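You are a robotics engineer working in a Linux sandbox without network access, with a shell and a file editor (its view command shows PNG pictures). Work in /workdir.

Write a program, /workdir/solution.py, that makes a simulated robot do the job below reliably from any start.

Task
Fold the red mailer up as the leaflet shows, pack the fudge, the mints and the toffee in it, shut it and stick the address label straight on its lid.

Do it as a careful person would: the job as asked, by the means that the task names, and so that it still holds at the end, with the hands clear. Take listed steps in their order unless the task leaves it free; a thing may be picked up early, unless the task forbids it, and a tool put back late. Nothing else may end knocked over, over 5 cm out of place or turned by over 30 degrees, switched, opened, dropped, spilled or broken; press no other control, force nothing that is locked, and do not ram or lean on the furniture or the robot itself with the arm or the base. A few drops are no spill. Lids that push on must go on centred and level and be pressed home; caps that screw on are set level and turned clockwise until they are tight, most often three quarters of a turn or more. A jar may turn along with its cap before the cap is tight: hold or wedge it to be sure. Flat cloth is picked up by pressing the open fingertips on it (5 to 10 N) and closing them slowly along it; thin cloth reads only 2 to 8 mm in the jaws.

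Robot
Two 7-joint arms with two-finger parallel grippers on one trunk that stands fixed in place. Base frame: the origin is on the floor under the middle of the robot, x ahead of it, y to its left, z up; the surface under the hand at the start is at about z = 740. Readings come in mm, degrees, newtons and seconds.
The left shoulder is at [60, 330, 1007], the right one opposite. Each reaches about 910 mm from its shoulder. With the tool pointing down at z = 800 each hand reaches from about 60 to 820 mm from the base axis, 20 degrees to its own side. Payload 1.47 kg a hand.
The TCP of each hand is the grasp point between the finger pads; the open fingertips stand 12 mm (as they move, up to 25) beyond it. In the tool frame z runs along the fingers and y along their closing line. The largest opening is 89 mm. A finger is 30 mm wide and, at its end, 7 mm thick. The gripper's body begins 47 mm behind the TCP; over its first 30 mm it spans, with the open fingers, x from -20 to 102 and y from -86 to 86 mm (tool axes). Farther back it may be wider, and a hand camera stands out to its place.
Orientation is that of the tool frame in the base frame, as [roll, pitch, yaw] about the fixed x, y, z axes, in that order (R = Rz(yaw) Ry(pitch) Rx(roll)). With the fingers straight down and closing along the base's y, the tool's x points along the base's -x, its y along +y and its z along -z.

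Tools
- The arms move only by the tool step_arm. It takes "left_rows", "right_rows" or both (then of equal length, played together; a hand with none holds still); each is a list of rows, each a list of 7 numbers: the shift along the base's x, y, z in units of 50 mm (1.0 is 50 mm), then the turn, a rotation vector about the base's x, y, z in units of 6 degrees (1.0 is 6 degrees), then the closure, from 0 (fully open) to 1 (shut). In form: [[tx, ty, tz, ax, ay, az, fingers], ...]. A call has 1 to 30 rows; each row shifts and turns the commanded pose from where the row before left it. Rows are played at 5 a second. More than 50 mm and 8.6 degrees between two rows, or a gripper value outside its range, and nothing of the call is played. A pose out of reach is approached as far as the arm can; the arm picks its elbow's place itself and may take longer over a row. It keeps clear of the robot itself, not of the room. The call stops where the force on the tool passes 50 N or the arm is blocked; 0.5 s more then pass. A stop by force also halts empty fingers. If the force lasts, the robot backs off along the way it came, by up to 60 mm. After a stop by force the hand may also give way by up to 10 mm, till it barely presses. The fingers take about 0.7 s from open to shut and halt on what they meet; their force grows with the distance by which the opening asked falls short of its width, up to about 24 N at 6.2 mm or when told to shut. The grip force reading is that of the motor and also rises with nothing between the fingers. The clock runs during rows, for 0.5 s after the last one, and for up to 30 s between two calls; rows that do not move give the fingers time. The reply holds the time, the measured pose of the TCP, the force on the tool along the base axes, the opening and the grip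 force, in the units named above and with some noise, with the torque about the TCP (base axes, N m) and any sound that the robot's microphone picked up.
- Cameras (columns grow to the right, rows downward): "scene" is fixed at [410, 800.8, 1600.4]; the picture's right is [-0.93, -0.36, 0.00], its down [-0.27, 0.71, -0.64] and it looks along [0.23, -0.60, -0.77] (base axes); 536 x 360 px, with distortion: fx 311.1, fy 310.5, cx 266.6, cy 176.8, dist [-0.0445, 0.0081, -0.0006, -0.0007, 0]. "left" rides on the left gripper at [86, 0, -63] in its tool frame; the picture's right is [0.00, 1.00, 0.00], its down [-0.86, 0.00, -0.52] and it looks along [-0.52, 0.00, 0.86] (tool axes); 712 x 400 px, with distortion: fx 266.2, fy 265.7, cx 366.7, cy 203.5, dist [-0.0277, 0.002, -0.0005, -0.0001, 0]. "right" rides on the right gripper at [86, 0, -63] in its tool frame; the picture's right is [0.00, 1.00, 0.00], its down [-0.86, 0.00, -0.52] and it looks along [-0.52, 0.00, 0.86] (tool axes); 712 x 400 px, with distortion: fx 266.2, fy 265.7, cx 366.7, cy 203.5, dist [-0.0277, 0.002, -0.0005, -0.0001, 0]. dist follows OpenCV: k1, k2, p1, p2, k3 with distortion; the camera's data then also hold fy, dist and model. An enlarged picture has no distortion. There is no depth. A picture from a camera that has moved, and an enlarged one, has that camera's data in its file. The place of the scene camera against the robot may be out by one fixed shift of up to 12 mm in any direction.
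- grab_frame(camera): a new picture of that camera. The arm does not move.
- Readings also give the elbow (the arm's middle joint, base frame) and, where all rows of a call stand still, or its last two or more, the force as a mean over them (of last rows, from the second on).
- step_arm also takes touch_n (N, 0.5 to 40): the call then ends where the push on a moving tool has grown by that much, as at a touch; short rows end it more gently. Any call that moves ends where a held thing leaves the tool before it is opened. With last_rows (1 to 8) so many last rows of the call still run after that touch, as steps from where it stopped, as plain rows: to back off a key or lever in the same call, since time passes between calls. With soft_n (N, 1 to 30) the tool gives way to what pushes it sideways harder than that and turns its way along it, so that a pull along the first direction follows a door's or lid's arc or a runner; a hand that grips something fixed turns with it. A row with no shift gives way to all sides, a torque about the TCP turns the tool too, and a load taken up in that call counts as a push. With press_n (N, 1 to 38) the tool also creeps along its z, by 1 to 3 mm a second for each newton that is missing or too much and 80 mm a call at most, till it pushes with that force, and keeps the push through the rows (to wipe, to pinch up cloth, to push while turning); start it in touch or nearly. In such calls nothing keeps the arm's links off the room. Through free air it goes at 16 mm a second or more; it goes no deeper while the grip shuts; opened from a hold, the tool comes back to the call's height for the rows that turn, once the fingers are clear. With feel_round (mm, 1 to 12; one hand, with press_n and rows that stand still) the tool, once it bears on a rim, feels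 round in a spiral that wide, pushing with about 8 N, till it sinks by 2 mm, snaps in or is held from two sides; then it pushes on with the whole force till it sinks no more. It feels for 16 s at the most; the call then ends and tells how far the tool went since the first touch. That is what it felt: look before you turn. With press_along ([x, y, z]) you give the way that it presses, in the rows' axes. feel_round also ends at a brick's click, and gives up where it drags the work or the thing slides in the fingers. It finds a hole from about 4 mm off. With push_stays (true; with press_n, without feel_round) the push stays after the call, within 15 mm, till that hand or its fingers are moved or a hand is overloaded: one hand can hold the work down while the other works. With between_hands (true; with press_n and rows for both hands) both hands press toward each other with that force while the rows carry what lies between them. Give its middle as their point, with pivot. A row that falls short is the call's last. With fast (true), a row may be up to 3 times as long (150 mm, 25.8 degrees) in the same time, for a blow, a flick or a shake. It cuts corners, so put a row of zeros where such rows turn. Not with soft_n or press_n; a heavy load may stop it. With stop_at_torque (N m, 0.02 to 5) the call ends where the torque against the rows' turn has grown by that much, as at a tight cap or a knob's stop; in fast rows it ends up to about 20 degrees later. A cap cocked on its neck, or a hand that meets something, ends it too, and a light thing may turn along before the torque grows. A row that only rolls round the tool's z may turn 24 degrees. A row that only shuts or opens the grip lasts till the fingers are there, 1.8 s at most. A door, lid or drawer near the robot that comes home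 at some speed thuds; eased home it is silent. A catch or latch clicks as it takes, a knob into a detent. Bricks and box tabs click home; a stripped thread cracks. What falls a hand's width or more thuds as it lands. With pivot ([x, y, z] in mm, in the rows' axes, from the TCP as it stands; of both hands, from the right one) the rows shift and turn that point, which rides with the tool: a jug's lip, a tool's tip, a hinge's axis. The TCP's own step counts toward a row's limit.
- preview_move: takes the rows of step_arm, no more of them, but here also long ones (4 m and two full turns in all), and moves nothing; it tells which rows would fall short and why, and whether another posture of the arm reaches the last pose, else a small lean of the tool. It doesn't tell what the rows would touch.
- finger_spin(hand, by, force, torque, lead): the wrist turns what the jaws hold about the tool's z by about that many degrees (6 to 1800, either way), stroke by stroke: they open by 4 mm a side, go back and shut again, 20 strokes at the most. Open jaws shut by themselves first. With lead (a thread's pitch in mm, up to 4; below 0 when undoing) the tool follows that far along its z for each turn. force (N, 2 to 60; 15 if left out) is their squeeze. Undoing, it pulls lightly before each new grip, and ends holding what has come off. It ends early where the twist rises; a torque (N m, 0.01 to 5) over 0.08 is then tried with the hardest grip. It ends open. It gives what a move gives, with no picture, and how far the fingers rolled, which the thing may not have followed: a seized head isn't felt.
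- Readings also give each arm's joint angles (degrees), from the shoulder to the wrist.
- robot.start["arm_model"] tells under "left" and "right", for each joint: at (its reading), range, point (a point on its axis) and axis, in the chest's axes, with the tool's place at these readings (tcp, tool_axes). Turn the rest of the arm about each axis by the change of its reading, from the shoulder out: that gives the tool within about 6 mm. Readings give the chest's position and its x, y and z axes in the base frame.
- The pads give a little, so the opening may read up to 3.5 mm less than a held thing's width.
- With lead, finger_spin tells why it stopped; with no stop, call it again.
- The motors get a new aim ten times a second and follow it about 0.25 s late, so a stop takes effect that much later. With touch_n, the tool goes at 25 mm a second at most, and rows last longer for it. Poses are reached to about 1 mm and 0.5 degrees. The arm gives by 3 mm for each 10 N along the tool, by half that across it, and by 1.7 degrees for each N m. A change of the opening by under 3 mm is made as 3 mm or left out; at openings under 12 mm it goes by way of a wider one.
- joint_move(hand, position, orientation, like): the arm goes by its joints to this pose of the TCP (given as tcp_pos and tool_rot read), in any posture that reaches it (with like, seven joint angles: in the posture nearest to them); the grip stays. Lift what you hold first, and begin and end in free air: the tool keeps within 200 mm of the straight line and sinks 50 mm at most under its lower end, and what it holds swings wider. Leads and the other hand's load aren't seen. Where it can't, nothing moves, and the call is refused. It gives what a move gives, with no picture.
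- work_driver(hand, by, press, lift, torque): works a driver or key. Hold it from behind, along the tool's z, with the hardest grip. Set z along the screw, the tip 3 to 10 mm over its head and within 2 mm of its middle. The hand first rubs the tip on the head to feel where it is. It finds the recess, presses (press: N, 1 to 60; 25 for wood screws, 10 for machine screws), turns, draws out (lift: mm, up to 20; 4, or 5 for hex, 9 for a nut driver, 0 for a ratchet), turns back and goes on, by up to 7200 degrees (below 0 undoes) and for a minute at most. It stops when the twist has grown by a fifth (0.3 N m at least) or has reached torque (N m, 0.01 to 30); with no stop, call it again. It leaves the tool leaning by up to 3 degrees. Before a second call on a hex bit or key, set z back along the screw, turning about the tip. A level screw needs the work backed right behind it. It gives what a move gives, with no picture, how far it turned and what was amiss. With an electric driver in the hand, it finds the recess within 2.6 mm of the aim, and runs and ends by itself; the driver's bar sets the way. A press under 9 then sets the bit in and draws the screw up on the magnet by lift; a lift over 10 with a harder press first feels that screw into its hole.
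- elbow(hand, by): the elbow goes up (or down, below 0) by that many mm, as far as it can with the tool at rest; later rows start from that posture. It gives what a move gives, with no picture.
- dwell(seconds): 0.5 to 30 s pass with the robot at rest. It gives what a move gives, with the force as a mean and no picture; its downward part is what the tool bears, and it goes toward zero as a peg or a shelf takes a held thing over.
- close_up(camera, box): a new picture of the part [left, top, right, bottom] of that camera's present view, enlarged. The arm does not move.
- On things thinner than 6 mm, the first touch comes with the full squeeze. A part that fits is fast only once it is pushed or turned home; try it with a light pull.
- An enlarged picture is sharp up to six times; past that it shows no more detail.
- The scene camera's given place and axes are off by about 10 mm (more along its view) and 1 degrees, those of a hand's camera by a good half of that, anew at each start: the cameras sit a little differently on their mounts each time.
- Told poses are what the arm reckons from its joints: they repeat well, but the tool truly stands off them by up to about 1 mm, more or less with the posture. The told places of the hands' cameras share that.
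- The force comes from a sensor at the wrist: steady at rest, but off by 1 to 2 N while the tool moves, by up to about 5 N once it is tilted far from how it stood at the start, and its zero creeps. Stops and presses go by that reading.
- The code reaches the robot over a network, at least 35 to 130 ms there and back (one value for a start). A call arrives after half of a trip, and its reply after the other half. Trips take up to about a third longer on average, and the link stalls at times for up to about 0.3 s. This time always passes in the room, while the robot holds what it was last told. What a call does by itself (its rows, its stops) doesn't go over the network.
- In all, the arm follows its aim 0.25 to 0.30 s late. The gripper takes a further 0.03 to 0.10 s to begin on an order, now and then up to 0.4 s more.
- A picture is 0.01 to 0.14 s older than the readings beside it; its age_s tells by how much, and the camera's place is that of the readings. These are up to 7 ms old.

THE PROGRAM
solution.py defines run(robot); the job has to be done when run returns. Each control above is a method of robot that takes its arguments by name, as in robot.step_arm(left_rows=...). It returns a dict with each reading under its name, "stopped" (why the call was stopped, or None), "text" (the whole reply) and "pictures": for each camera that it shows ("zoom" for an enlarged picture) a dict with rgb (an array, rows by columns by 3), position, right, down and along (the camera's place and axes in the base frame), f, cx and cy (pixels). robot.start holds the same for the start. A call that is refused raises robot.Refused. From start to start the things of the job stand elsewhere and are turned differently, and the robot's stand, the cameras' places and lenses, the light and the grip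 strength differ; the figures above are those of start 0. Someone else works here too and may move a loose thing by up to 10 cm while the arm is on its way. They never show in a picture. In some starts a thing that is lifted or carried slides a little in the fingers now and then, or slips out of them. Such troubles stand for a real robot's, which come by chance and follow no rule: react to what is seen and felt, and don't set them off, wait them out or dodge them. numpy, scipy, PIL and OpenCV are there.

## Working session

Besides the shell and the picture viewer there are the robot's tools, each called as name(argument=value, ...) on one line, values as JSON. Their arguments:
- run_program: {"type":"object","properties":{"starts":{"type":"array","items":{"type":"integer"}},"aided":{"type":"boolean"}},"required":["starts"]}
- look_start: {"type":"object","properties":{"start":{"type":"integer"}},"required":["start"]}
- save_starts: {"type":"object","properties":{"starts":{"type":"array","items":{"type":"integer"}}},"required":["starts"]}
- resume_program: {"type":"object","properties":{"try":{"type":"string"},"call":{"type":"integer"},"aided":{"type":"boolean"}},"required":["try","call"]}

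Start 0 reads:
clock: 0.0
left_tcp_pos: [379.9, 264.9, 1075.6]
left_tool_rot: [180.0, -0.1, -179.9]
left_force: [0.0, 0.0, 0.0]
left_moment: [0.0, 0.0, 0.0]
left_finger_gap: 88.7
left_gripper_force: 0.1
left_joint angles: [67.3, -41.5, -38.0, 125.3, -24.0, 89.6, -142.8]
left_elbow: [27.0, 492.8, 1254.1]
right_tcp_pos: [551.7, -59.4, 1046.2]
right_tool_rot: [-180.0, 0.0, 180.0]
right_force: [0.0, 0.0, 0.0]
right_moment: [0.0, 0.0, 0.0]
right_finger_gap: 88.7
right_gripper_force: 0.1
right_joint angles: [6.2, 18.6, 28.1, 82.4, -8.7, 81.2, -145.5]
right_elbow: [193.9, -290.9, 1269.8]
chest position: [-0.1, 0.1, 1007.0]
chest axes: [[1.0, 0.0, 0.0], [0.0, 1.0, 0.0], [0.0, 0.0, 1.0]]
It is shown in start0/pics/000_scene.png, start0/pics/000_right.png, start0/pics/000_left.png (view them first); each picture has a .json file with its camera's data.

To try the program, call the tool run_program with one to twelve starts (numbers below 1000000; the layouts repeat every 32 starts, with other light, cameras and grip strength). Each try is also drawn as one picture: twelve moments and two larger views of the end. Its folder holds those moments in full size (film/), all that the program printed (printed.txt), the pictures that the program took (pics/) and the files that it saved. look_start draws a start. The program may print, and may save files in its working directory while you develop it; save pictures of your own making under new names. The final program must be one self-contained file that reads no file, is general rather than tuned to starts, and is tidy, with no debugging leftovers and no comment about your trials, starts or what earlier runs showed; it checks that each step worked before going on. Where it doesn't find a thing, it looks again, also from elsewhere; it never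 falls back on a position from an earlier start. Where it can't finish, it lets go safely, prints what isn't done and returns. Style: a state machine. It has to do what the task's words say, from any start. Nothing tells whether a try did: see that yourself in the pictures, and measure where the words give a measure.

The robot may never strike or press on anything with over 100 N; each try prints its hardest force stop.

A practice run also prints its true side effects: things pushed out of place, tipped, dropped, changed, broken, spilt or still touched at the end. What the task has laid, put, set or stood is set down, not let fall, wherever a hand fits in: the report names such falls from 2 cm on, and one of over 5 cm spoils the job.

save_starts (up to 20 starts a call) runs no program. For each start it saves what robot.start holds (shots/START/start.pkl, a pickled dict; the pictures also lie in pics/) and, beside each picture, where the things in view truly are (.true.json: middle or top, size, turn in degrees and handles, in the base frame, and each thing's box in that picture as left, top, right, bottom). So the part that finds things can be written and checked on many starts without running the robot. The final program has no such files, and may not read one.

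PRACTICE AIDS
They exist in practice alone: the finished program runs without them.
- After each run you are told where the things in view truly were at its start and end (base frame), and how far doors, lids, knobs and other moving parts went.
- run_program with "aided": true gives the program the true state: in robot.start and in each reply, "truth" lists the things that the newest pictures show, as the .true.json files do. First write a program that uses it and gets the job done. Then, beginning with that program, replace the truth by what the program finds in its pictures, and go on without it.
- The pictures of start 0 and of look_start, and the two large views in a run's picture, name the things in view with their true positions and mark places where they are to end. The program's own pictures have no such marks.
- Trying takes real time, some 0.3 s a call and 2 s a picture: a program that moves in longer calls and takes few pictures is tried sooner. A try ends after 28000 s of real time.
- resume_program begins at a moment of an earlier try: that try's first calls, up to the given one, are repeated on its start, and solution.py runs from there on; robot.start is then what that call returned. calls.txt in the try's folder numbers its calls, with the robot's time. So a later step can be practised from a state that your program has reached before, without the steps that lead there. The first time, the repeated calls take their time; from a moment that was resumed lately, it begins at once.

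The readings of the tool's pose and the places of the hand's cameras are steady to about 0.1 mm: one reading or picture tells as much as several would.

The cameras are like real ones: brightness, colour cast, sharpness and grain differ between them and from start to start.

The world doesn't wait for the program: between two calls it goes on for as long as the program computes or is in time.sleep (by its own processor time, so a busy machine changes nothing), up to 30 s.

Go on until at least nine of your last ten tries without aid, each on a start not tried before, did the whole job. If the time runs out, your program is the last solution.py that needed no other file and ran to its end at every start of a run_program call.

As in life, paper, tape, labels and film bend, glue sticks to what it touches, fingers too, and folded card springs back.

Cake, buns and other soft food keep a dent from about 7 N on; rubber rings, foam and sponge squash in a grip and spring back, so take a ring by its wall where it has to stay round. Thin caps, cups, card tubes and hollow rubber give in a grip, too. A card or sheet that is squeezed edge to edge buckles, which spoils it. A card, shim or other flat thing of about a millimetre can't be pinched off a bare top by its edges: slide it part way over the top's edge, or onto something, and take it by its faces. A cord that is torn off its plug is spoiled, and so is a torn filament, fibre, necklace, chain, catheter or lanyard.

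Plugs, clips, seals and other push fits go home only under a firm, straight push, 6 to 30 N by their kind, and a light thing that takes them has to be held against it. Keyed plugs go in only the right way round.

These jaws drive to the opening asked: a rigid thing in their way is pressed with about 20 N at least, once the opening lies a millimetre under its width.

```bash
cd /workdir; ls -laR . | head -60; cat start0/pics/*.json; nproc; free -g; python3 -V; pip list 2>/dev/null
```

```text
.:
total 16
drwxr-xr-x  4 agent agent 4096 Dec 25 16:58 .
drwxr-xr-x 22 root  root  4096 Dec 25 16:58 ..
drwxr-xr-x  2 agent agent 4096 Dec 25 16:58 pics
drwxr-xr-x  3 agent agent 4096 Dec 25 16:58 start0

./pics:
total 8
drwxr-xr-x 2 agent agent 4096 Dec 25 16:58 .
drwxr-xr-x 4 agent agent 4096 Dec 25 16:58 ..

./start0:
total 12
drwxr-xr-x 3 agent agent 4096 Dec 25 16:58 .
drwxr-xr-x 4 agent agent 4096 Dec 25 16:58 ..
drwxr-xr-x 2 agent agent 4096 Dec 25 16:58 pics

./start0/pics:
total 1084
drwxr-xr-x 2 agent agent   4096 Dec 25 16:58 .
drwxr-xr-x 3 agent agent   4096 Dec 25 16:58 ..
-rw-r--r-- 1 agent agent    273 Jan  1  1970 000_left.json
-rw-r--r-- 1 agent agent 402972 Jan  1  1970 000_left.png
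-rw-r--r-- 1 agent agent    273 Jan  1  1970 000_right.json
-rw-r--r-- 1 agent agent 367746 Jan  1  1970 000_right.png
-rw-r--r-- 1 agent agent    277 Jan  1  1970 000_scene.json
-rw-r--r-- 1 agent agent 311411 Jan  1  1970 000_scene.png
{"position": [294.2, 264.3, 1138.8], "right": [-0.0021, 1.0, -0.0012], "down": [0.8561, 0.0024, 0.5167], "along": [0.5167, 0.0001, -0.8561], "f": 266.2, "cx": 366.7, "cy": 203.5, "fy": 265.7, "dist": [-0.0277, 0.002, -0.0005, -0.0001, 0], "model": "radial", "age_s": 0.027}{"position": [465.2, -58.3, 1108.9], "right": [0.0002, 1.0, -0.0004], "down": [0.8557, 0.0001, 0.5175], "along": [0.5175, -0.0005, -0.8557], "f": 266.2, "cx": 366.7, "cy": 203.5, "fy": 265.7, "dist": [-0.0277, 0.002, -0.0005, -0.0001, 0], "model": "radial", "age_s": 0.023}{"position": [410.0, 800.8, 1600.4], "right": [-0.9341, -0.3571, 0.0], "down": [-0.2732, 0.7147, -0.6439], "along": [0.2299, -0.6015, -0.7651], "f": 311.1, "cx": 266.6, "cy": 176.8, "fy": 310.5, "dist": [-0.0445, 0.0081, -0.0006, -0.0007, 0], "model": "radial", "age_s": 0.062}2
               total        used        free      shared  buff/cache   available
Mem:               3           0           3           0           0           3
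Swap:              0           0           0
Python 3.13.15
```

View /workdir/start0/pics/000_scene.png

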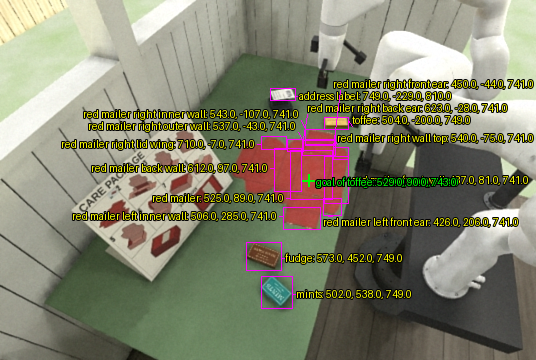

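View /workdir/start0/pics/000_right.png

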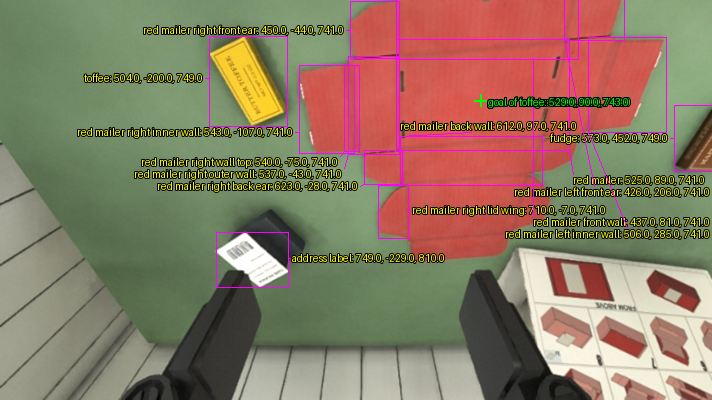

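View /workdir/start0/pics/000_left.png

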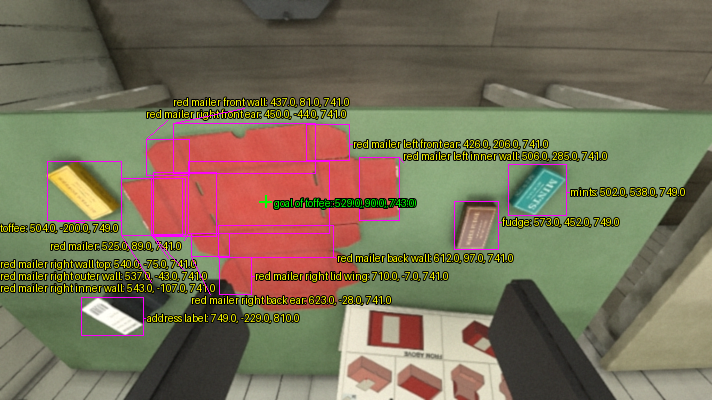

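save_starts(starts=[0,1,2,3,4,5,6,7,8,9,10,11,12,13,14,15])

```text
shots/0: start.pkl, pics/000_scene.true.json, pics/000_right.true.json, pics/000_left.true.json
shots/1: start.pkl, pics/000_scene.true.json, pics/000_right.true.json, pics/000_left.true.json
shots/2: start.pkl, pics/000_scene.true.json, pics/000_right.true.json, pics/000_left.true.json
shots/3: start.pkl, pics/000_scene.true.json, pics/000_right.true.json, pics/000_left.true.json
shots/4: start.pkl, pics/000_scene.true.json, pics/000_right.true.json, pics/000_left.true.json
shots/5: start.pkl, pics/000_scene.true.json, pics/000_right.true.json, pics/000_left.true.json
shots/6: start.pkl, pics/000_scene.true.json, pics/000_right.true.json, pics/000_left.true.json
shots/7: start.pkl, pics/000_scene.true.json, pics/000_right.true.json, pics/000_left.true.json
shots/8: start.pkl, pics/000_scene.true.json, pics/000_right.true.json, pics/000_left.true.json
shots/9: start.pkl, pics/000_scene.true.json, pics/000_right.true.json, pics/000_left.true.json
shots/10: start.pkl, pics/000_scene.true.json, pics/000_right.true.json, pics/000_left.true.json
shots/11: start.pkl, pics/000_scene.true.json, pics/000_right.true.json, pics/000_left.true.json
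shots/12: start.pkl, pics/000_scene.true.json, pics/000_right.true.json, pics/000_left.true.json
shots/13: start.pkl, pics/000_scene.true.json, pics/000_right.true.json, pics/000_left.true.json
shots/14: start.pkl, pics/000_scene.true.json, pics/000_right.true.json, pics/000_left.true.json
shots/15: start.pkl, pics/000_scene.true.json, pics/000_right.true.json, pics/000_left.true.json
```

```bash
cd /workdir; ls -R shots/0; cat shots/0/pics/000_scene.true.json; echo; python3 -c "
import pickle
d=pickle.load(open('shots/0/start.pkl','rb'))
for k,v in d.items():
    if k=='pictures':
        for c,p in v.items(): print(c,{a:(b.shape if hasattr(b,'shape') else b) for a,b in p.items()})
    else: print(k,':',v)
"; python3 -c "import numpy,scipy,cv2,PIL;print(numpy.__version__,scipy.__version__,cv2.__version__,PIL.__version__)"; python3 -c "import matplotlib"; python3 -c "import mujoco"
```

```text
shots/0:
pics
start.pkl

shots/0/pics:
000_left.json
000_left.png
000_left.true.json
000_right.json
000_right.png
000_right.true.json
000_scene.json
000_scene.png
000_scene.true.json
{"time_s": 0.0, "things": [{"name": "red mailer", "centre": [525.0, 89.0, 741.0], "size": [206.0, 118.0, 3.0], "yaw": -85.0, "tilt": 0, "foot_top_z": [740.0, 743.0], "box": [290, 150, 332, 199]}, {"name": "fudge", "centre": [573.0, 452.0, 749.0], "size": [90.0, 50.0, 19.0], "yaw": 178.0, "tilt": 0, "foot_top_z": [740.0, 759.0], "box": [246, 242, 281, 270]}, {"name": "red mailer inside", "top": [529.0, 90.0, 743.0], "size": [162.0, 91.0], "yaw": -85.0}, {"name": "mints", "centre": [502.0, 538.0, 749.0], "size": [75.0, 48.0, 18.0], "yaw": -22.0, "tilt": 0, "foot_top_z": [740.0, 758.0], "box": [261, 276, 292, 308]}, {"name": "toffee", "centre": [504.0, -200.0, 749.0], "size": [90.0, 48.0, 19.0], "yaw":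 -159.0, "tilt": 0, "foot_top_z": [740.0, 759.0], "box": [324, 117, 348, 129]}, {"name": "address label", "centre": [749.0, -229.0, 810.0], "size": [64.0, 92.0, 0.0], "yaw": -56.0, "tilt": 0, "foot_top_z": [809.0, 811.0], "box": [270, 88, 295, 100]}, {"name": "red mailer right wall top", "centre": [540.0, -75.0, 741.0], "moves": "turns", "axis": [-1.0, -0.09, 0.0], "pivot": [540.0, -71.0, 741.0], "now": 0.0, "shut_open": [90.0, 0.0], "box": [305, 139, 334, 145]}, {"name": "red mailer right outer wall", "centre": [537.0, -43.0, 741.0], "moves": "turns", "axis": [-1.0, -0.09, 0.0], "pivot": [534.0, -14.0, 741.0], "now": -0.0, "shut_open": [90.0, 0.0], "box": [302, 140, 335, 155]}, {"name": "red mailer right inner wall", "centre": [543.0, -107.0, 741.0], "handles": [[545.0, -127.0, 741.0]], "moves": "turns", "axis": [-1.0, -0.09, 0.0], "pivot": [540.0, -78.0, 741.0], "now": 0.0, "shut_open": [90.0, 0.0], "box": [305, 129, 335, 144]}, {"name": "red mailer right back ear", "centre": [623.0, -28.0, 741.0], "handles": [[621.0, -49.0, 741.0]], "moves": "turns", "axis": [-1.0, -0.09, 0.0], "pivot": [622.0, -2.0, 741.0], "now": 0.0, "shut_open": [90.0, 0.0], "box": [287, 139, 303, 151]}, {"name": "red mailer right front ear", "centre": [450.0, -44.0, 741.0], "handles": [[456.0, -65.0, 741.0]], "moves": "turns", "axis": [-1.0, -0.09, 0.0], "pivot": [446.0, -19.0, 741.0], "now": -0.0, "shut_open": [90.0, 0.0], "box": [333, 147, 348, 159]}, {"name": "red mailer left front ear", "centre": [426.0, 206.0, 741.0], "handles": [[428.0, 228.0, 741.0]], "moves": "turns", "axis": [1.0, 0.09, 0.0], "pivot": [427.0, 180.0, 741.0], "now": -0.0, "shut_open": [90.0, 0.0], "box": [323, 198, 341, 215]}, {"name": "red mailer right lid wing", "centre": [710.0, -7.0, 741.0], "handles": [[724.0, -26.0,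 741.0]], "moves": "turns", "axis": [-1.0, -0.09, 0.0], "pivot": [705.0, 14.0, 741.0], "now": 0.0, "shut_open": [90.0, 0.0], "box": [261, 136, 286, 149]}, {"name": "red mailer back wall", "centre": [612.0, 97.0, 741.0], "moves": "turns", "axis": [0.09, -1.0, 0.0], "pivot": [583.0, 95.0, 741.0], "now": -0.0, "shut_open": [90.0, 0.0], "box": [274, 148, 301, 191]}, {"name": "red mailer front wall", "centre": [437.0, 81.0, 741.0], "moves": "turns", "axis": [-0.09, 1.0, 0.0], "pivot": [466.0, 84.0, 741.0], "now": 0.0, "shut_open": [90.0, 0.0], "box": [324, 156, 348, 203]}, {"name": "red mailer left inner wall", "centre": [506.0, 285.0, 741.0], "handles": [[504.0, 306.0, 741.0]], "moves": "turns", "axis": [1.0, 0.09, 0.0], "pivot": [509.0, 256.0, 741.0], "now": 0.0, "shut_open": [90.0, 0.0], "box": [283, 207, 320, 229]}]}
stopped : None
text : clock: 0.0
left_tcp_pos: [379.9, 264.9, 1075.6]
left_tool_rot: [180.0, -0.1, -179.9]
left_force: [0.0, 0.0, 0.0]
left_moment: [0.0, 0.0, 0.0]
left_finger_gap: 88.7
left_gripper_force: 0.1
left_joint angles: [67.3, -41.5, -38.0, 125.3, -24.0, 89.6, -142.8]
left_elbow: [27.0, 492.8, 1254.1]
right_tcp_pos: [551.7, -59.4, 1046.2]
right_tool_rot: [-180.0, 0.0, 180.0]
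right_force: [0.0, 0.0, 0.0]
right_moment: [0.0, 0.0, 0.0]
right_finger_gap: 88.7
right_gripper_force: 0.1
right_joint angles: [6.2, 18.6, 28.1, 82.4, -8.7, 81.2, -145.5]
right_elbow: [193.9, -290.9, 1269.8]
chest position: [-0.1, 0.1, 1007.0]
chest axes: [[1.0, 0.0, 0.0], [0.0, 1.0, 0.0], [0.0, 0.0, 1.0]]
clock : 0.0
left_tcp_pos : [379.9, 264.9, 1075.6]
left_tool_rot : [180.0, -0.1, -179.9]
left_force : [0.0, 0.0, 0.0]
left_moment : [0.0, 0.0, 0.0]
left_finger_gap : 88.7
left_gripper_force : 0.1
left_joint angles : [67.3, -41.5, -38.0, 125.3, -24.0, 89.6, -142.8]
left_elbow : [27.0, 492.8, 1254.1]
right_tcp_pos : [551.7, -59.4, 1046.2]
right_tool_rot : [-180.0, 0.0, 180.0]
right_force : [0.0, 0.0, 0.0]
right_moment : [0.0, 0.0, 0.0]
right_finger_gap : 88.7
right_gripper_force : 0.1
right_joint angles : [6.2, 18.6, 28.1, 82.4, -8.7, 81.2, -145.5]
right_elbow : [193.9, -290.9, 1269.8]
chest position : [-0.1, 0.1, 1007.0]
chest axes : [[1.0, 0.0, 0.0], [0.0, 1.0, 0.0], [0.0, 0.0, 1.0]]
scene {'position': (3,), 'right': (3,), 'down': (3,), 'along': (3,), 'f': 311.1, 'cx': 266.6, 'cy': 176.8, 'fy': 310.5, 'dist': (5,), 'model': 'radial', 'age_s': 0.062, 'rgb': (360, 536, 3)}
right {'position': (3,), 'right': (3,), 'down': (3,), 'along': (3,), 'f': 266.2, 'cx': 366.7, 'cy': 203.5, 'fy': 265.7, 'dist': (5,), 'model': 'radial', 'age_s': 0.023, 'rgb': (400, 712, 3)}
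left {'position': (3,), 'right': (3,), 'down': (3,), 'along': (3,), 'f': 266.2, 'cx': 366.7, 'cy': 203.5, 'fy': 265.7, 'dist': (5,), 'model': 'radial', 'age_s': 0.027, 'rgb': (400, 712, 3)}
arm_model : {'left': {'at': [67.29, -41.45, -38.03, 125.29, -24.0, 89.6, -142.81], 'range': [[-175.0, 175.0], [-116.0, 118.0], [-175.0, 175.0], [-3.0, 181.0], [-175.0, 175.0], [-95.0, 178.0], [-175.0, 175.0]], 'point': [[60.0, 330.0, 0.0], [60.0, 330.0, 0.0], [-14.9, 508.9, 219.6], [26.9, 492.8, 247.0], [319.5, 311.1, 315.2], [319.5, 311.1, 315.2], [380.1, 265.2, 218.2]], 'axis': [[0.0, 0.0, -1.0], [0.9225, 0.3861, 0.0], [0.2556, -0.6107, -0.7495], [0.5484, 0.73, -0.4078], [-0.7975, 0.6033, 0.0074], [0.6033, 0.7975, -0.0011], [0.0009, 0.0007, 1.0]], 'slides': [False, False, False, False, False, False, False], 'tcp': [379.9, 265.1, 68.4], 'tool_axes': [[-1.0, -0.0014, 0.0009], [-0.0014, 1.0, -0.0007], [-0.0009, -0.0007, -1.0]]}, 'right': {'at': [6.21, 18.57, 28.12, 82.44, -8.73, 81.15, -145.53], 'range': [[-175.0, 175.0], [-116.0, 118.0], [-175.0, 175.0], [-3.0, 181.0], [-175.0, 175.0], [-95.0, 178.0], [-175.0, 175.0]], 'point': [[60.0, -330.0, 0.0], [60.0, -330.0, 0.0], [152.8, -319.9, 277.7], [193.7, -290.6, 263.0], [489.2, -102.3, 286.0], [489.2, -102.3, 286.0], [551.9, -59.3, 189.0]], 'axis': [[0.0, 0.0, 1.0], [-0.1082, 0.9941, 0.0], [0.3166, 0.0345, 0.9479], [-0.5396, 0.8285, 0.1501], [0.815, 0.5587, -0.1538], [-0.5654, 0.8248, 0.0002], [-0.0001, 0.0001, -1.0]], 'slides': [False, False, False, False, False, False, False], 'tcp': [551.9, -59.3, 39.2], 'tool_axes': [[-1.0, 0.0008, 0.0001], [0.0008, 1.0, 0.0001], [-0.0001, 0.0001, -1.0]]}}
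2.3.5 1.16.1 4.12.0 12.3.0Traceback (most recent call last):
  File "<string>", line 1, in <module>
    import matplotlib
ModuleNotFoundError: No module named 'matplotlib'
```

save_starts(starts=[16,17,18,19,20,21,22,23,24,25,26,27,28,29,30,31])

```text
shots/16: start.pkl, pics/000_scene.true.json, pics/000_right.true.json, pics/000_left.true.json
shots/17: start.pkl, pics/000_scene.true.json, pics/000_right.true.json, pics/000_left.true.json
shots/18: start.pkl, pics/000_scene.true.json, pics/000_right.true.json, pics/000_left.true.json
shots/19: start.pkl, pics/000_scene.true.json, pics/000_right.true.json, pics/000_left.true.json
shots/20: start.pkl, pics/000_scene.true.json, pics/000_right.true.json, pics/000_left.true.json
shots/21: start.pkl, pics/000_scene.true.json, pics/000_right.true.json, pics/000_left.true.json
shots/22: start.pkl, pics/000_scene.true.json, pics/000_right.true.json, pics/000_left.true.json
shots/23: start.pkl, pics/000_scene.true.json, pics/000_right.true.json, pics/000_left.true.json
shots/24: start.pkl, pics/000_scene.true.json, pics/000_right.true.json, pics/000_left.true.json
shots/25: start.pkl, pics/000_scene.true.json, pics/000_right.true.json, pics/000_left.true.json
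shots/26: start.pkl, pics/000_scene.true.json, pics/000_right.true.json, pics/000_left.true.json
shots/27: start.pkl, pics/000_scene.true.json, pics/000_right.true.json, pics/000_left.true.json
shots/28: start.pkl, pics/000_scene.true.json, pics/000_right.true.json, pics/000_left.true.json
shots/29: start.pkl, pics/000_scene.true.json, pics/000_right.true.json, pics/000_left.true.json
shots/30: start.pkl, pics/000_scene.true.json, pics/000_right.true.json, pics/000_left.true.json
shots/31: start.pkl, pics/000_scene.true.json, pics/000_right.true.json, pics/000_left.true.json
```

```bash
cd /workdir; cat > summ.py <<'E'
import json,pickle,glob
for s in range(32):
    T={}
    for c in ('scene','left','right'):
        for t in json.load(open(f'shots/{s}/pics/000_{c}.true.json'))['things']: T[t['name']]=t
    d=pickle.load(open(f'shots/{s}/start.pkl','rb'))
    o=f'{s:2d} '
    for n in T:
        t=T[n]
        if 'moves' in t or 'inside' in n: continue
        o+=f"{n[:6]} {[int(x) for x in t['centre']]} {[int(x) for x in t['size']]} {int(t['yaw'])} | "
    print(o)
    print('     L',d['left_tcp_pos'],'R',d['right_tcp_pos'],'chest',d['chest position'],'scene',d['pictures']['scene']['position'])
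E
python3 summ.py
```

```text
 0 red ma [525, 89, 741] [206, 118, 3] -85 | fudge [573, 452, 749] [90, 50, 19] 178 | mints [502, 538, 749] [75, 48, 18] -22 | toffee [504, -200, 749] [90, 48, 19] -159 | addres [749, -229, 810] [64, 92, 0] -56 | 
     L [379.9, 264.9, 1075.6] R [551.7, -59.4, 1046.2] chest [-0.1, 0.1, 1007.0] scene [ 410.   800.8 1600.4]
 1 red ma [462, -129, 741] [206, 118, 3] -127 | fudge [385, 335, 749] [90, 50, 19] -103 | mints [342, 212, 749] [75, 48, 18] -90 | toffee [461, -408, 749] [90, 48, 19] 131 | addres [575, -445, 810] [64, 92, 0] -104 | 
     L [457.7, 67.3, 972.8] R [479.4, -283.9, 978.0] chest [-0.0, 0.0, 1006.9] scene [1351.2  622.8 1765.6]
 2 red ma [487, -31, 741] [206, 118, 3] -88 | fudge [689, 143, 749] [90, 50, 19] 165 | mints [512, 328, 749] [75, 48, 18] -133 | toffee [421, -529, 749] [90, 48, 19] -149 | addres [547, -385, 810] [64, 92, 0] -67 | label  [555, -381, 775] [90, 90, 70] -67 | 
     L [448.0, 115.1, 987.8] R [479.1, -275.4, 1015.9] chest [0.2, 0.1, 1007.1] scene [  63.5 1068.9 2155.3]
 3 red ma [542, 93, 741] [206, 118, 3] -84 | fudge [764, 316, 749] [90, 50, 19] 36 | mints [511, 415, 749] [75, 48, 18] 114 | toffee [857, -85, 749] [90, 48, 19] -29 | addres [682, -317, 810] [64, 92, 0] -108 | 
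     L [482.0, 231.0, 985.3] R [434.3, -159.4, 1027.3] chest [0.1, 0.1, 1007.0] scene [ 468.2  843.4 1559.1]
 4 red ma [411, -45, 741] [206, 118, 3] -61 | fudge [419, 270, 749] [90, 50, 19] -141 | mints [574, 265, 749] [75, 48, 18] -159 | toffee [344, -304, 749] [90, 48, 19] -110 | addres [680, -353, 810] [64, 92, 0] -82 | 
     L [377.4, 104.6, 1069.8] R [428.4, -175.9, 1072.7] chest [-0.1, 0.0, 1007.1] scene [ 175.6  636.  1593.1]
 5 red ma [547, -64, 741] [206, 118, 3] -86 | fudge [487, 246, 749] [90, 50, 19] 78 | mints [707, 182, 749] [75, 48, 18] 172 | toffee [523, -378, 749] [90, 48, 19] -129 | addres [690, -278, 810] [64, 92, 0] -83 | label  [699, -277, 775] [90, 90, 70] -83 | 
     L [381.2, 88.7, 1059.7] R [572.1, -330.8, 1014.5] chest [-0.1, 0.0, 1007.0] scene [ 327.6  548.3 1600.1]
 6 red ma [463, -13, 741] [206, 118, 3] -87 | fudge [530, 397, 749] [90, 50, 19] 70 | mints [548, 286, 749] [75, 48, 18] -75 | toffee [424, -340, 749] [90, 48, 19] -51 | addres [585, -328, 810] [64, 92, 0] -88 | mailer [793, 352, 873] [420, 193, 265] -96 | 
     L [632.9, 200.7, 975.0] R [419.4, -195.5, 1036.1] chest [0.0, 0.0, 1006.9] scene [ 102.1 -443.4 1640.3]
 7 red ma [635, -141, 741] [206, 118, 3] 26 | fudge [435, 256, 749] [90, 50, 19] 39 | mints [633, 243, 749] [75, 48, 18] 46 | toffee [441, -362, 749] [90, 48, 19] -107 | addres [585, -366, 810] [64, 92, 0] -121 | label  [593, -371, 775] [90, 90, 70] -121 | 
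     L [443.5, 132.0, 1013.6] R [513.2, -346.2, 977.5] chest [-0.0, 0.1, 1007.1] scene [ 401.8  862.6 1464.8]
 8 red ma [574, -49, 741] [206, 118, 3] -90 | fudge [543, 264, 749] [90, 50, 19] -101 | mints [727, 363, 749] [75, 48, 18] -54 | toffee [529, -382, 749] [90, 48, 19] -35 | addres [757, -364, 810] [64, 92, 0] -117 | 
     L [427.4, 176.5, 999.5] R [408.0, -218.0, 1082.6] chest [-0.3, 0.0, 1007.1] scene [ 509.7  628.  1670.1]
 9 red ma [508, 33, 741] [206, 118, 3] -112 | fudge [361, 284, 749] [90, 50, 19] 75 | mints [463, 297, 749] [75, 48, 18] -9 | toffee [489, -313, 749] [90, 48, 19] -100 | addres [653, -246, 810] [64, 92, 0] -120 | 
     L [460.4, 231.8, 992.7] R [429.3, -172.3, 1009.7] chest [-0.1, 0.0, 1006.9] scene [  55.1  777.7 1516.5]
10 red ma [502, 115, 741] [206, 118, 3] -114 | fudge [477, 410, 749] [90, 50, 19] -41 | mints [634, 503, 749] [75, 48, 18] 98 | toffee [409, -132, 749] [90, 48, 19] -3 | addres [660, -145, 810] [64, 92, 0] -93 | 
     L [468.7, 309.5, 976.4] R [461.4, -39.6, 1044.7] chest [0.2, -0.0, 1007.0] scene [ 125.2  896.  1436.2]
11 red ma [562, -24, 741] [206, 118, 3] -91 | fudge [510, 251, 749] [90, 50, 19] -123 | mints [743, 232, 749] [75, 48, 18] -164 | toffee [435, -295, 749] [90, 48, 19] 50 | addres [550, -373, 810] [64, 92, 0] -75 | label  [559, -370, 775] [90, 90, 70] -75 | 
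     L [443.1, 131.9, 1048.5] R [552.9, -311.2, 977.0] chest [0.1, -0.0, 1007.0] scene [  67.9  948.3 1691.1]
12 red ma [540, 12, 741] [206, 118, 3] -73 | fudge [686, 240, 749] [90, 50, 19] 158 | mints [635, 387, 749] [75, 48, 18] -16 | toffee [614, -410, 749] [90, 48, 19] -42 | addres [797, -299, 810] [64, 92, 0] -116 | 
     L [441.4, 677.9, 1022.6] R [405.1, -224.1, 1032.7] chest [-0.0, -0.0, 1007.0] scene [ 272.4  706.3 1681.8]
13 red ma [452, -81, 741] [206, 118, 3] -65 | fudge [346, 251, 749] [90, 50, 19] -127 | mints [472, 269, 749] [75, 48, 18] 32 | toffee [407, -344, 749] [90, 48, 19] 140 | addres [551, -350, 810] [64, 92, 0] -54 | label  [558, -345, 775] [90, 90, 70] -54 | 
     L [385.6, 67.3, 1073.8] R [446.4, -326.3, 1017.4] chest [-0.1, 0.2, 1007.2] scene [ 362.   884.5 1518.1]
14 red ma [530, -134, 741] [206, 118, 3] 145 | fudge [424, 160, 749] [90, 50, 19] 177 | mints [663, 190, 749] [75, 48, 18] 35 | toffee [507, -533, 749] [90, 48, 19] 74 | addres [678, -417, 810] [64, 92, 0] -128 | 
     L [386.9, 59.1, 1074.3] R [399.8, -351.2, 1034.4] chest [0.0, 0.1, 1007.0] scene [ 497.8  694.9 1461.6]
15 red ma [526, 27, 741] [206, 118, 3] 39 | fudge [585, 421, 749] [90, 50, 19] 143 | mints [421, 439, 749] [75, 48, 18] 155 | toffee [486, -304, 749] [90, 48, 19] -34 | addres [674, -188, 810] [64, 92, 0] -84 | 
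     L [417.3, 199.9, 1031.0] R [435.1, -157.3, 1003.2] chest [0.0, -0.2, 1007.2] scene [ 229.5  905.3 1400.5]
16 red ma [419, -148, 741] [206, 118, 3] -72 | fudge [394, 202, 749] [90, 50, 19] -99 | mints [502, 236, 749] [75, 48, 18] 74 | toffee [326, -427, 749] [90, 48, 19] 114 | addres [422, -437, 810] [64, 92, 0] -85 | label  [431, -436, 775] [90, 90, 70] -85 | 
     L [458.9, 62.7, 980.2] R [421.9, -327.4, 1014.7] chest [-0.1, 0.1, 1007.0] scene [  -6.4  636.6 1431.3]
17 red ma [414, 116, 741] [206, 118, 3] -118 | fudge [415, 533, 749] [90, 50, 19] -53 | mints [584, 361, 749] [75, 48, 18] -72 | toffee [428, -277, 749] [90, 48, 19] -135 | addres [550, -248, 810] [64, 92, 0] -80 | 
     L [463.1, 381.4, 996.5] R [458.9, -62.6, 1044.1] chest [0.1, 0.0, 1006.9] scene [-364.2 1893.6 2106.7]
18 red ma [520, 41, 741] [206, 118, 3] -116 | fudge [670, 250, 749] [90, 50, 19] -27 | mints [476, 449, 749] [75, 48, 18] 121 | toffee [629, -434, 749] [90, 48, 19] -47 | addres [695, -230, 810] [64, 92, 0] -74 | 
     L [419.2, 195.6, 1077.6] R [376.4, -107.4, 1076.0] chest [0.0, -0.0, 1007.1] scene [ 422.9 -680.6 1582.6]
19 red ma [528, -42, 741] [206, 118, 3] -59 | fudge [504, 286, 749] [90, 50, 19] -42 | mints [627, 278, 749] [75, 48, 18] -154 | toffee [470, -464, 749] [90, 48, 19] 143 | addres [630, -412, 810] [64, 92, 0] -76 | 
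     L [450.6, 104.5, 994.3] R [383.9, -258.3, 1082.7] chest [-0.1, -0.1, 1007.0] scene [  30.5  933.9 1635.6]
20 red ma [592, -49, 741] [206, 118, 3] -114 | fudge [477, 154, 749] [90, 50, 19] 92 | mints [619, 256, 749] [75, 48, 18] -172 | toffee [567, -518, 749] [90, 48, 19] 153 | addres [779, -431, 810] [64, 92, 0] -106 | 
     L [439.9, 143.6, 1004.5] R [396.9, -238.0, 1038.9] chest [0.1, 0.1, 1007.0] scene [ 474.8  888.1 1430.4]
21 red ma [527, 19, 741] [206, 118, 3] -88 | fudge [460, 326, 749] [90, 50, 19] 175 | mints [617, 325, 749] [75, 48, 18] 162 | toffee [424, -323, 749] [90, 48, 19] -165 | addres [570, -351, 810] [64, 92, 0] -73 | 
     L [422.2, 189.7, 1006.4] R [374.1, -115.6, 1069.2] chest [-0.0, 0.1, 1007.0] scene [ 240.1 -749.2 1407.2]
22 red ma [420, -77, 741] [206, 118, 3] -100 | fudge [493, 241, 749] [90, 50, 19] -95 | mints [580, 128, 749] [75, 48, 18] 26 | toffee [427, -437, 749] [90, 48, 19] 97 | addres [512, -435, 810] [64, 92, 0] -88 | label  [521, -435, 775] [90, 90, 70] -88 | 
     L [387.4, 53.6, 1057.6] R [414.0, -302.6, 1042.7] chest [0.2, 0.1, 1007.1] scene [ 183.6  748.9 1410.5]
23 red ma [492, -5, 741] [206, 118, 3] -111 | fudge [643, 236, 749] [90, 50, 19] 138 | mints [507, 342, 749] [75, 48, 18] 106 | toffee [469, -346, 749] [90, 48, 19] -105 | addres [638, -324, 810] [64, 92, 0] -109 | label  [647, -327, 775] [90, 90, 70] -109 | 
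     L [437.4, 150.6, 1024.9] R [561.6, -292.6, 993.6] chest [0.1, 0.0, 1007.0] scene [ 318.6 1012.6 1850.8]
24 red ma [588, 4, 741] [206, 118, 3] -87 | fudge [600, 343, 749] [90, 50, 19] 98 | mints [815, 242, 749] [75, 48, 18] 176 | toffee [566, -326, 749] [90, 48, 19] 50 | addres [692, -392, 810] [64, 92, 0] -90 | 
     L [427.1, 177.9, 1071.7] R [367.2, -137.0, 1077.0] chest [-0.2, -0.0, 1007.0] scene [ 541.9  837.6 1489.4]
25 red ma [547, 3, 741] [206, 118, 3] -116 | fudge [442, 393, 749] [90, 50, 19] 92 | mints [529, 274, 749] [75, 48, 18] 135 | toffee [547, -337, 749] [90, 48, 19] 38 | addres [725, -295, 810] [64, 92, 0] -124 | label  [732, -300, 775] [90, 90, 70] -124 | 
     L [430.1, 171.4, 1046.3] R [485.5, -208.2, 979.7] chest [0.1, 0.1, 1007.0] scene [ 362.5  824.5 1554.7]
26 red ma [436, -88, 741] [206, 118, 3] -83 | fudge [440, 352, 749] [90, 50, 19] -116 | mints [634, 150, 749] [75, 48, 18] 111 | toffee [737, -238, 749] [90, 48, 19] 58 | addres [578, -375, 810] [64, 92, 0] -68 | 
     L [452.3, 98.4, 1015.0] R [397.1, -238.5, 1038.0] chest [-0.0, 0.1, 1007.0] scene [ 214.3  644.7 1505.7]
27 red ma [445, 1, 741] [206, 118, 3] -77 | fudge [385, 447, 749] [90, 50, 19] -145 | mints [565, 292, 749] [75, 48, 18] -162 | toffee [434, -274, 749] [90, 48, 19] -71 | addres [606, -236, 810] [64, 92, 0] -128 | 
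     L [481.8, 230.8, 981.5] R [434.7, -158.6, 1013.4] chest [0.1, 0.2, 1007.0] scene [ 207.3  943.7 1448. ]
28 red ma [552, 88, 741] [206, 118, 3] -99 | fudge [599, 371, 749] [90, 50, 19] 62 | mints [439, 373, 749] [75, 48, 18] 116 | toffee [562, -316, 749] [90, 48, 19] 132 | addres [699, -251, 810] [64, 92, 0] -123 | 
     L [461.2, 251.1, 1041.0] R [438.9, -147.3, 999.8] chest [0.0, 0.0, 1007.1] scene [ 440.7  867.5 1462.8]
29 red ma [552, 17, 741] [206, 118, 3] -114 | fudge [554, 448, 749] [90, 50, 19] 11 | mints [546, 286, 749] [75, 48, 18] 6 | toffee [577, -352, 749] [90, 48, 19] -12 | addres [803, -319, 810] [64, 92, 0] -129 | 
     L [486.4, 220.6, 986.5] R [588.6, -192.0, 983.0] chest [0.1, 0.2, 1007.2] scene [ 446.5 -994.5 1712.5]
30 red ma [443, 14, 741] [206, 118, 3] -112 | fudge [417, 311, 749] [90, 50, 19] 126 | mints [601, 295, 749] [75, 48, 18] -102 | toffee [401, -391, 749] [90, 48, 19] 91 | addres [557, -362, 810] [64, 92, 0] -92 | 
     L [415.7, 202.7, 1043.4] R [413.2, -208.5, 1081.6] chest [0.1, -0.1, 1007.0] scene [ -90.2 -349.2 1647.7]
31 red ma [462, 13, 741] [206, 118, 3] -79 | fudge [426, 293, 749] [90, 50, 19] -80 | mints [535, 274, 749] [75, 48, 18] 73 | toffee [407, -407, 749] [90, 48, 19] 100 | addres [657, -375, 810] [64, 92, 0] -113 | 
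     L [444.8, 128.6, 1014.3] R [410.1, -214.9, 1031.1] chest [0.1, -0.1, 1007.0] scene [ 128.7  728.9 1991.4]
```

```bash
cd /workdir; python3 -c "
from PIL import Image
for k in range(2):
    W=Image.new('RGB',(536*4,360*4))
    for i in range(16):
        W.paste(Image.open(f'shots/{k*16+i}/pics/000_scene.png'),((i%4)*536,(i//4)*360))
    W.save(f'pics/all{k}.png')
"
```

```text
(no output)
```

View /workdir/pics/all0.png

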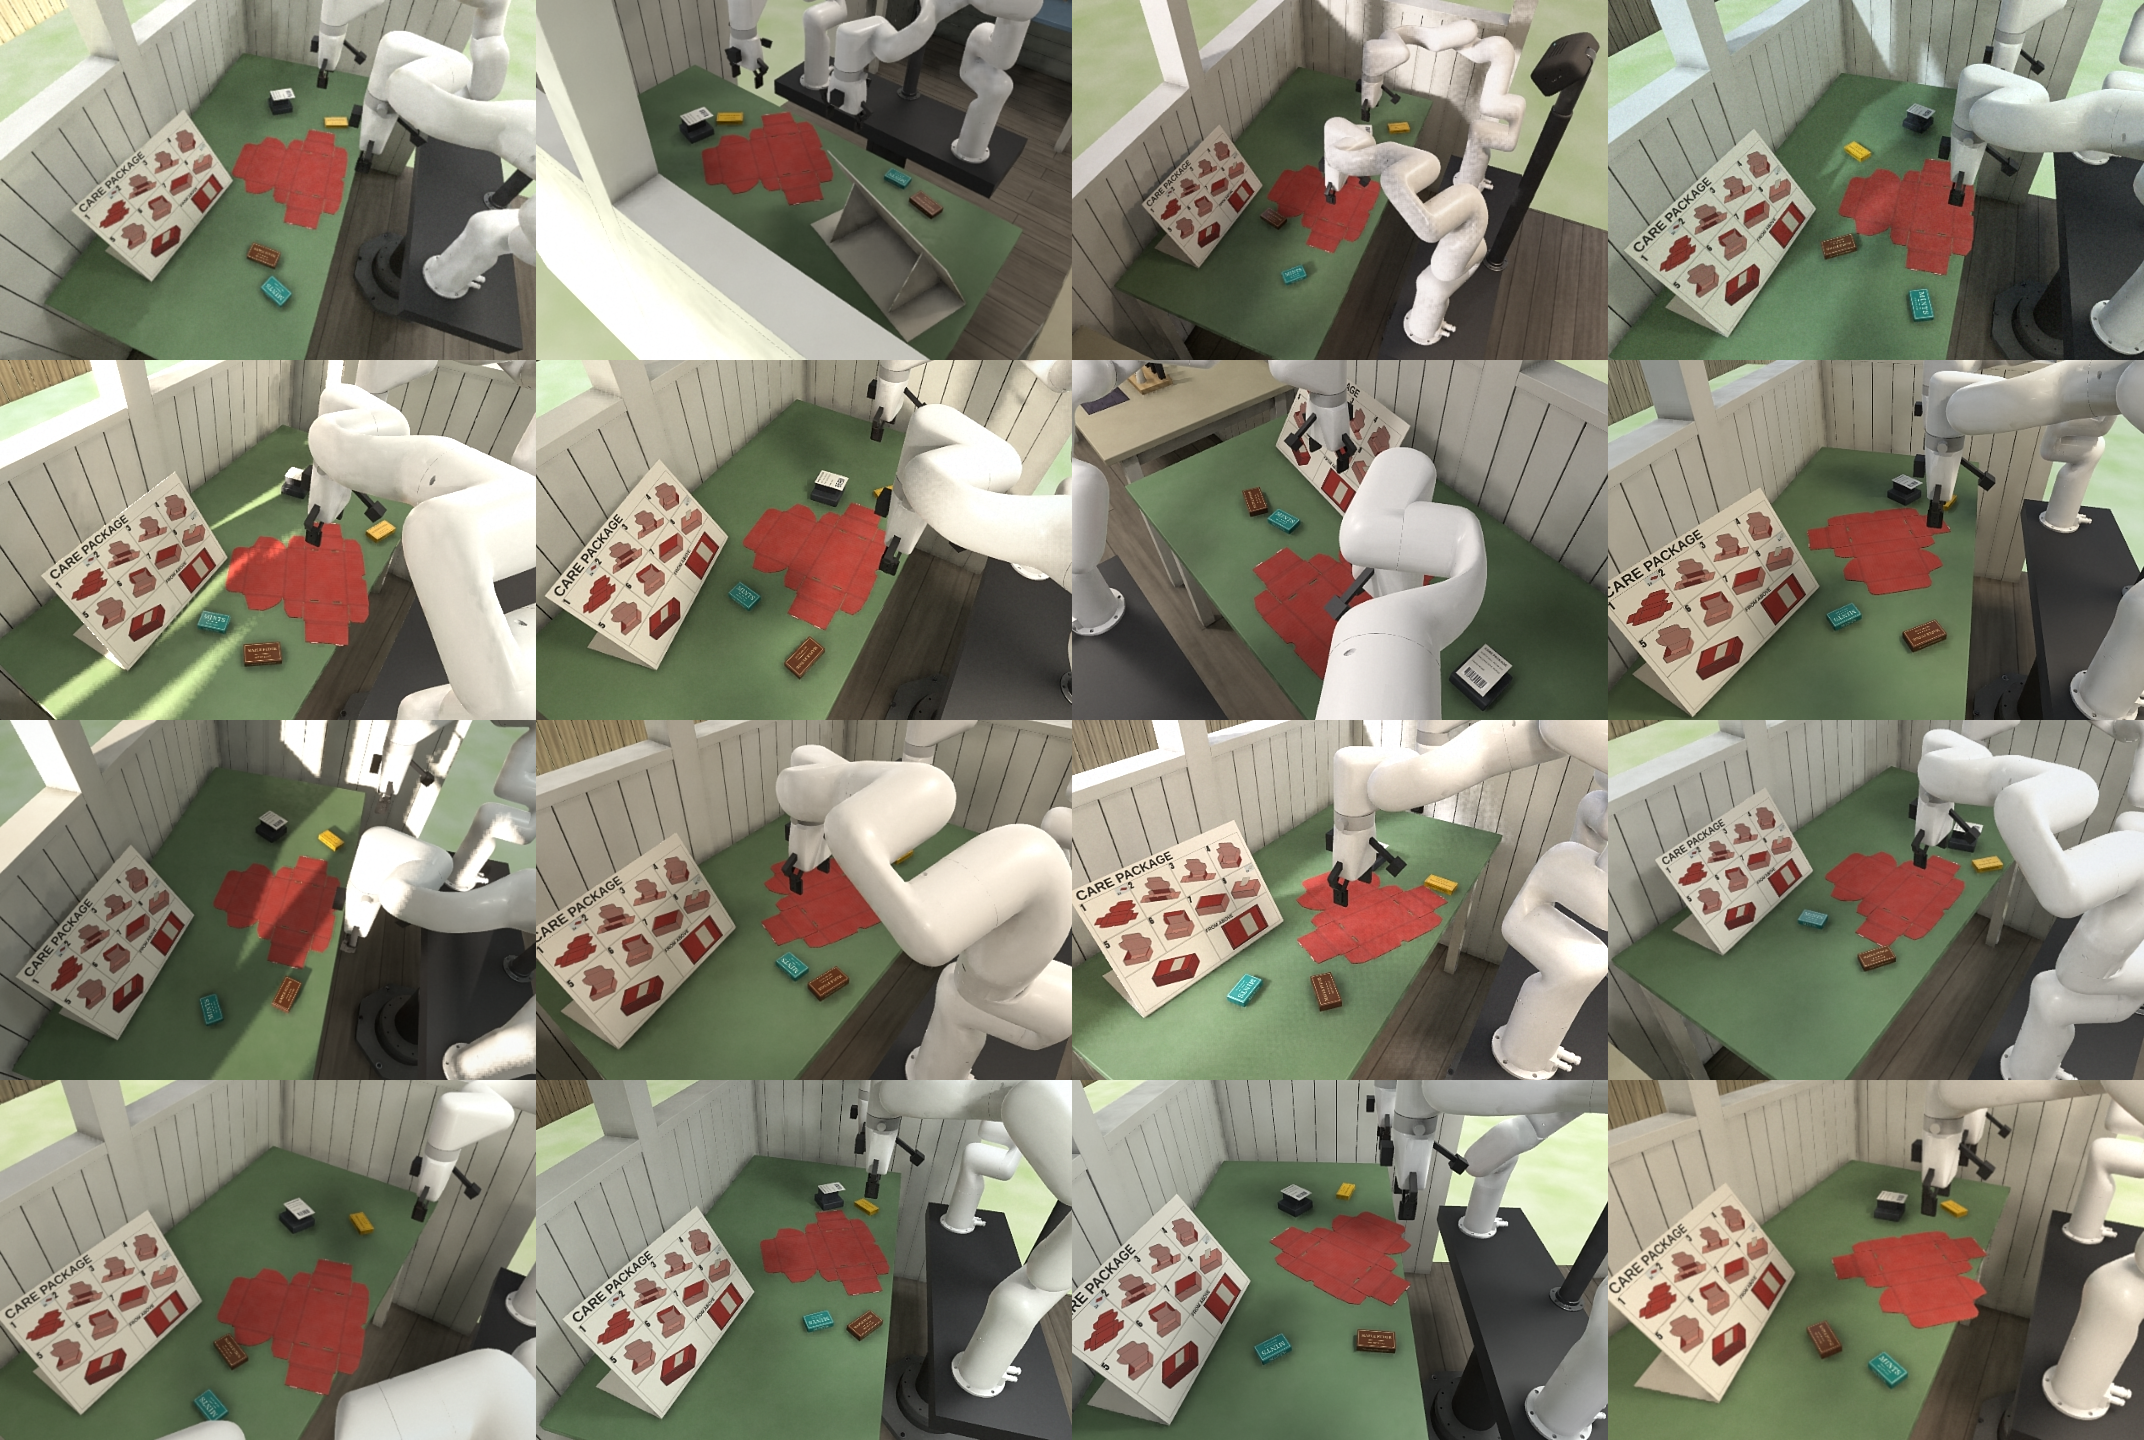

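```bash
cd /workdir; cat > lib0.py <<'E'
import numpy as np, math, pickle
from scipy.spatial.transform import Rotation as Rot
from PIL import Image
def Rm(rpy): return Rot.from_euler('xyz',rpy,degrees=True).as_matrix()
def Rv(v): return Rot.from_rotvec(np.radians(np.asarray(v,float))).as_matrix()
DOWN=np.diag([-1.,1,-1])
class B:
    def __init__(s,robot):
        s.r=robot; s.last=robot.start
        s.p={h:np.array(s.last[h+'_tcp_pos'],float) for h in('left','right')}
        s.R={h:Rm(s.last[h+'_tool_rot']) for h in('left','right')}
        s.g={h:1-s.last[h+'_finger_gap']/88.7 for h in('left','right')}
        s.g={h:min(1,max(0,v)) for h,v in s.g.items()}
    def go(s,h,p=None,R=None,g=None,step=45,**kw):
        p=s.p[h] if p is None else np.array(p,float); R=s.R[h] if R is None else R; g=s.g[h] if g is None else g
        d=p-s.p[h]; w=np.degrees(Rot.from_matrix(R@s.R[h].T).as_rotvec())
        n=max(1,int(np.ceil(max(np.linalg.norm(d)/step,np.linalg.norm(w)/8))))
        rows=[[*map(float,d/n/50),*map(float,w/n/6),float(g)]]*n
        while rows:
            s.last=s.r.step_arm(**{h+'_rows':rows[:30]},**kw); rows=rows[30:]
            if s.last['stopped']: break
        s.p[h]=p;s.R[h]=R;s.g[h]=g
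        if s.last['stopped']:
            s.p[h]=np.array(s.last[h+'_tcp_pos'],float); s.R[h]=Rm(s.last[h+'_tool_rot'])
        print(h,np.round(p),'->',s.last[h+'_tcp_pos'],s.last[h+'_tool_rot'],s.last[h+'_force'],s.last[h+'_finger_gap'],s.last['stopped'],list(s.last['pictures']))
        return s.last
E
cat lib0.py > solution.py; cat >> solution.py <<'E'
def run(robot):
    b=B(robot)
    print(robot.start.keys())
    for t in robot.start['truth']: print(t)
    r=robot.close_up(camera='scene',box=[70,100,250,290])
    print(r['text'],r.keys(), r['pictures']['zoom']['rgb'].shape)
    r=b.go('left',[640,330,1000],Rv([0,-70,0])@Rv([0,0,180])@DOWN if False else Rv([0,0,0])@Rv([0,-75,0])@DOWN)
    print(r['text'])
    robot.grab_frame(camera='left')
    robot.grab_frame(camera='scene')
    r=robot.close_up(camera='left',box=[178,0,534,200])
    r=b.go('right',[620,-20,1000],DOWN)
    robot.grab_frame(camera='right')
    r=b.go('right',[640,60,900],DOWN)
    robot.grab_frame(camera='right')
    r=b.go('right',[760,-229,920],DOWN)
    robot.grab_frame(camera='right')
    r=b.go('right',[640,-229,880],Rv([0,-70,0])@DOWN)
    robot.grab_frame(camera='right')
E
```

```text
(no output)
```

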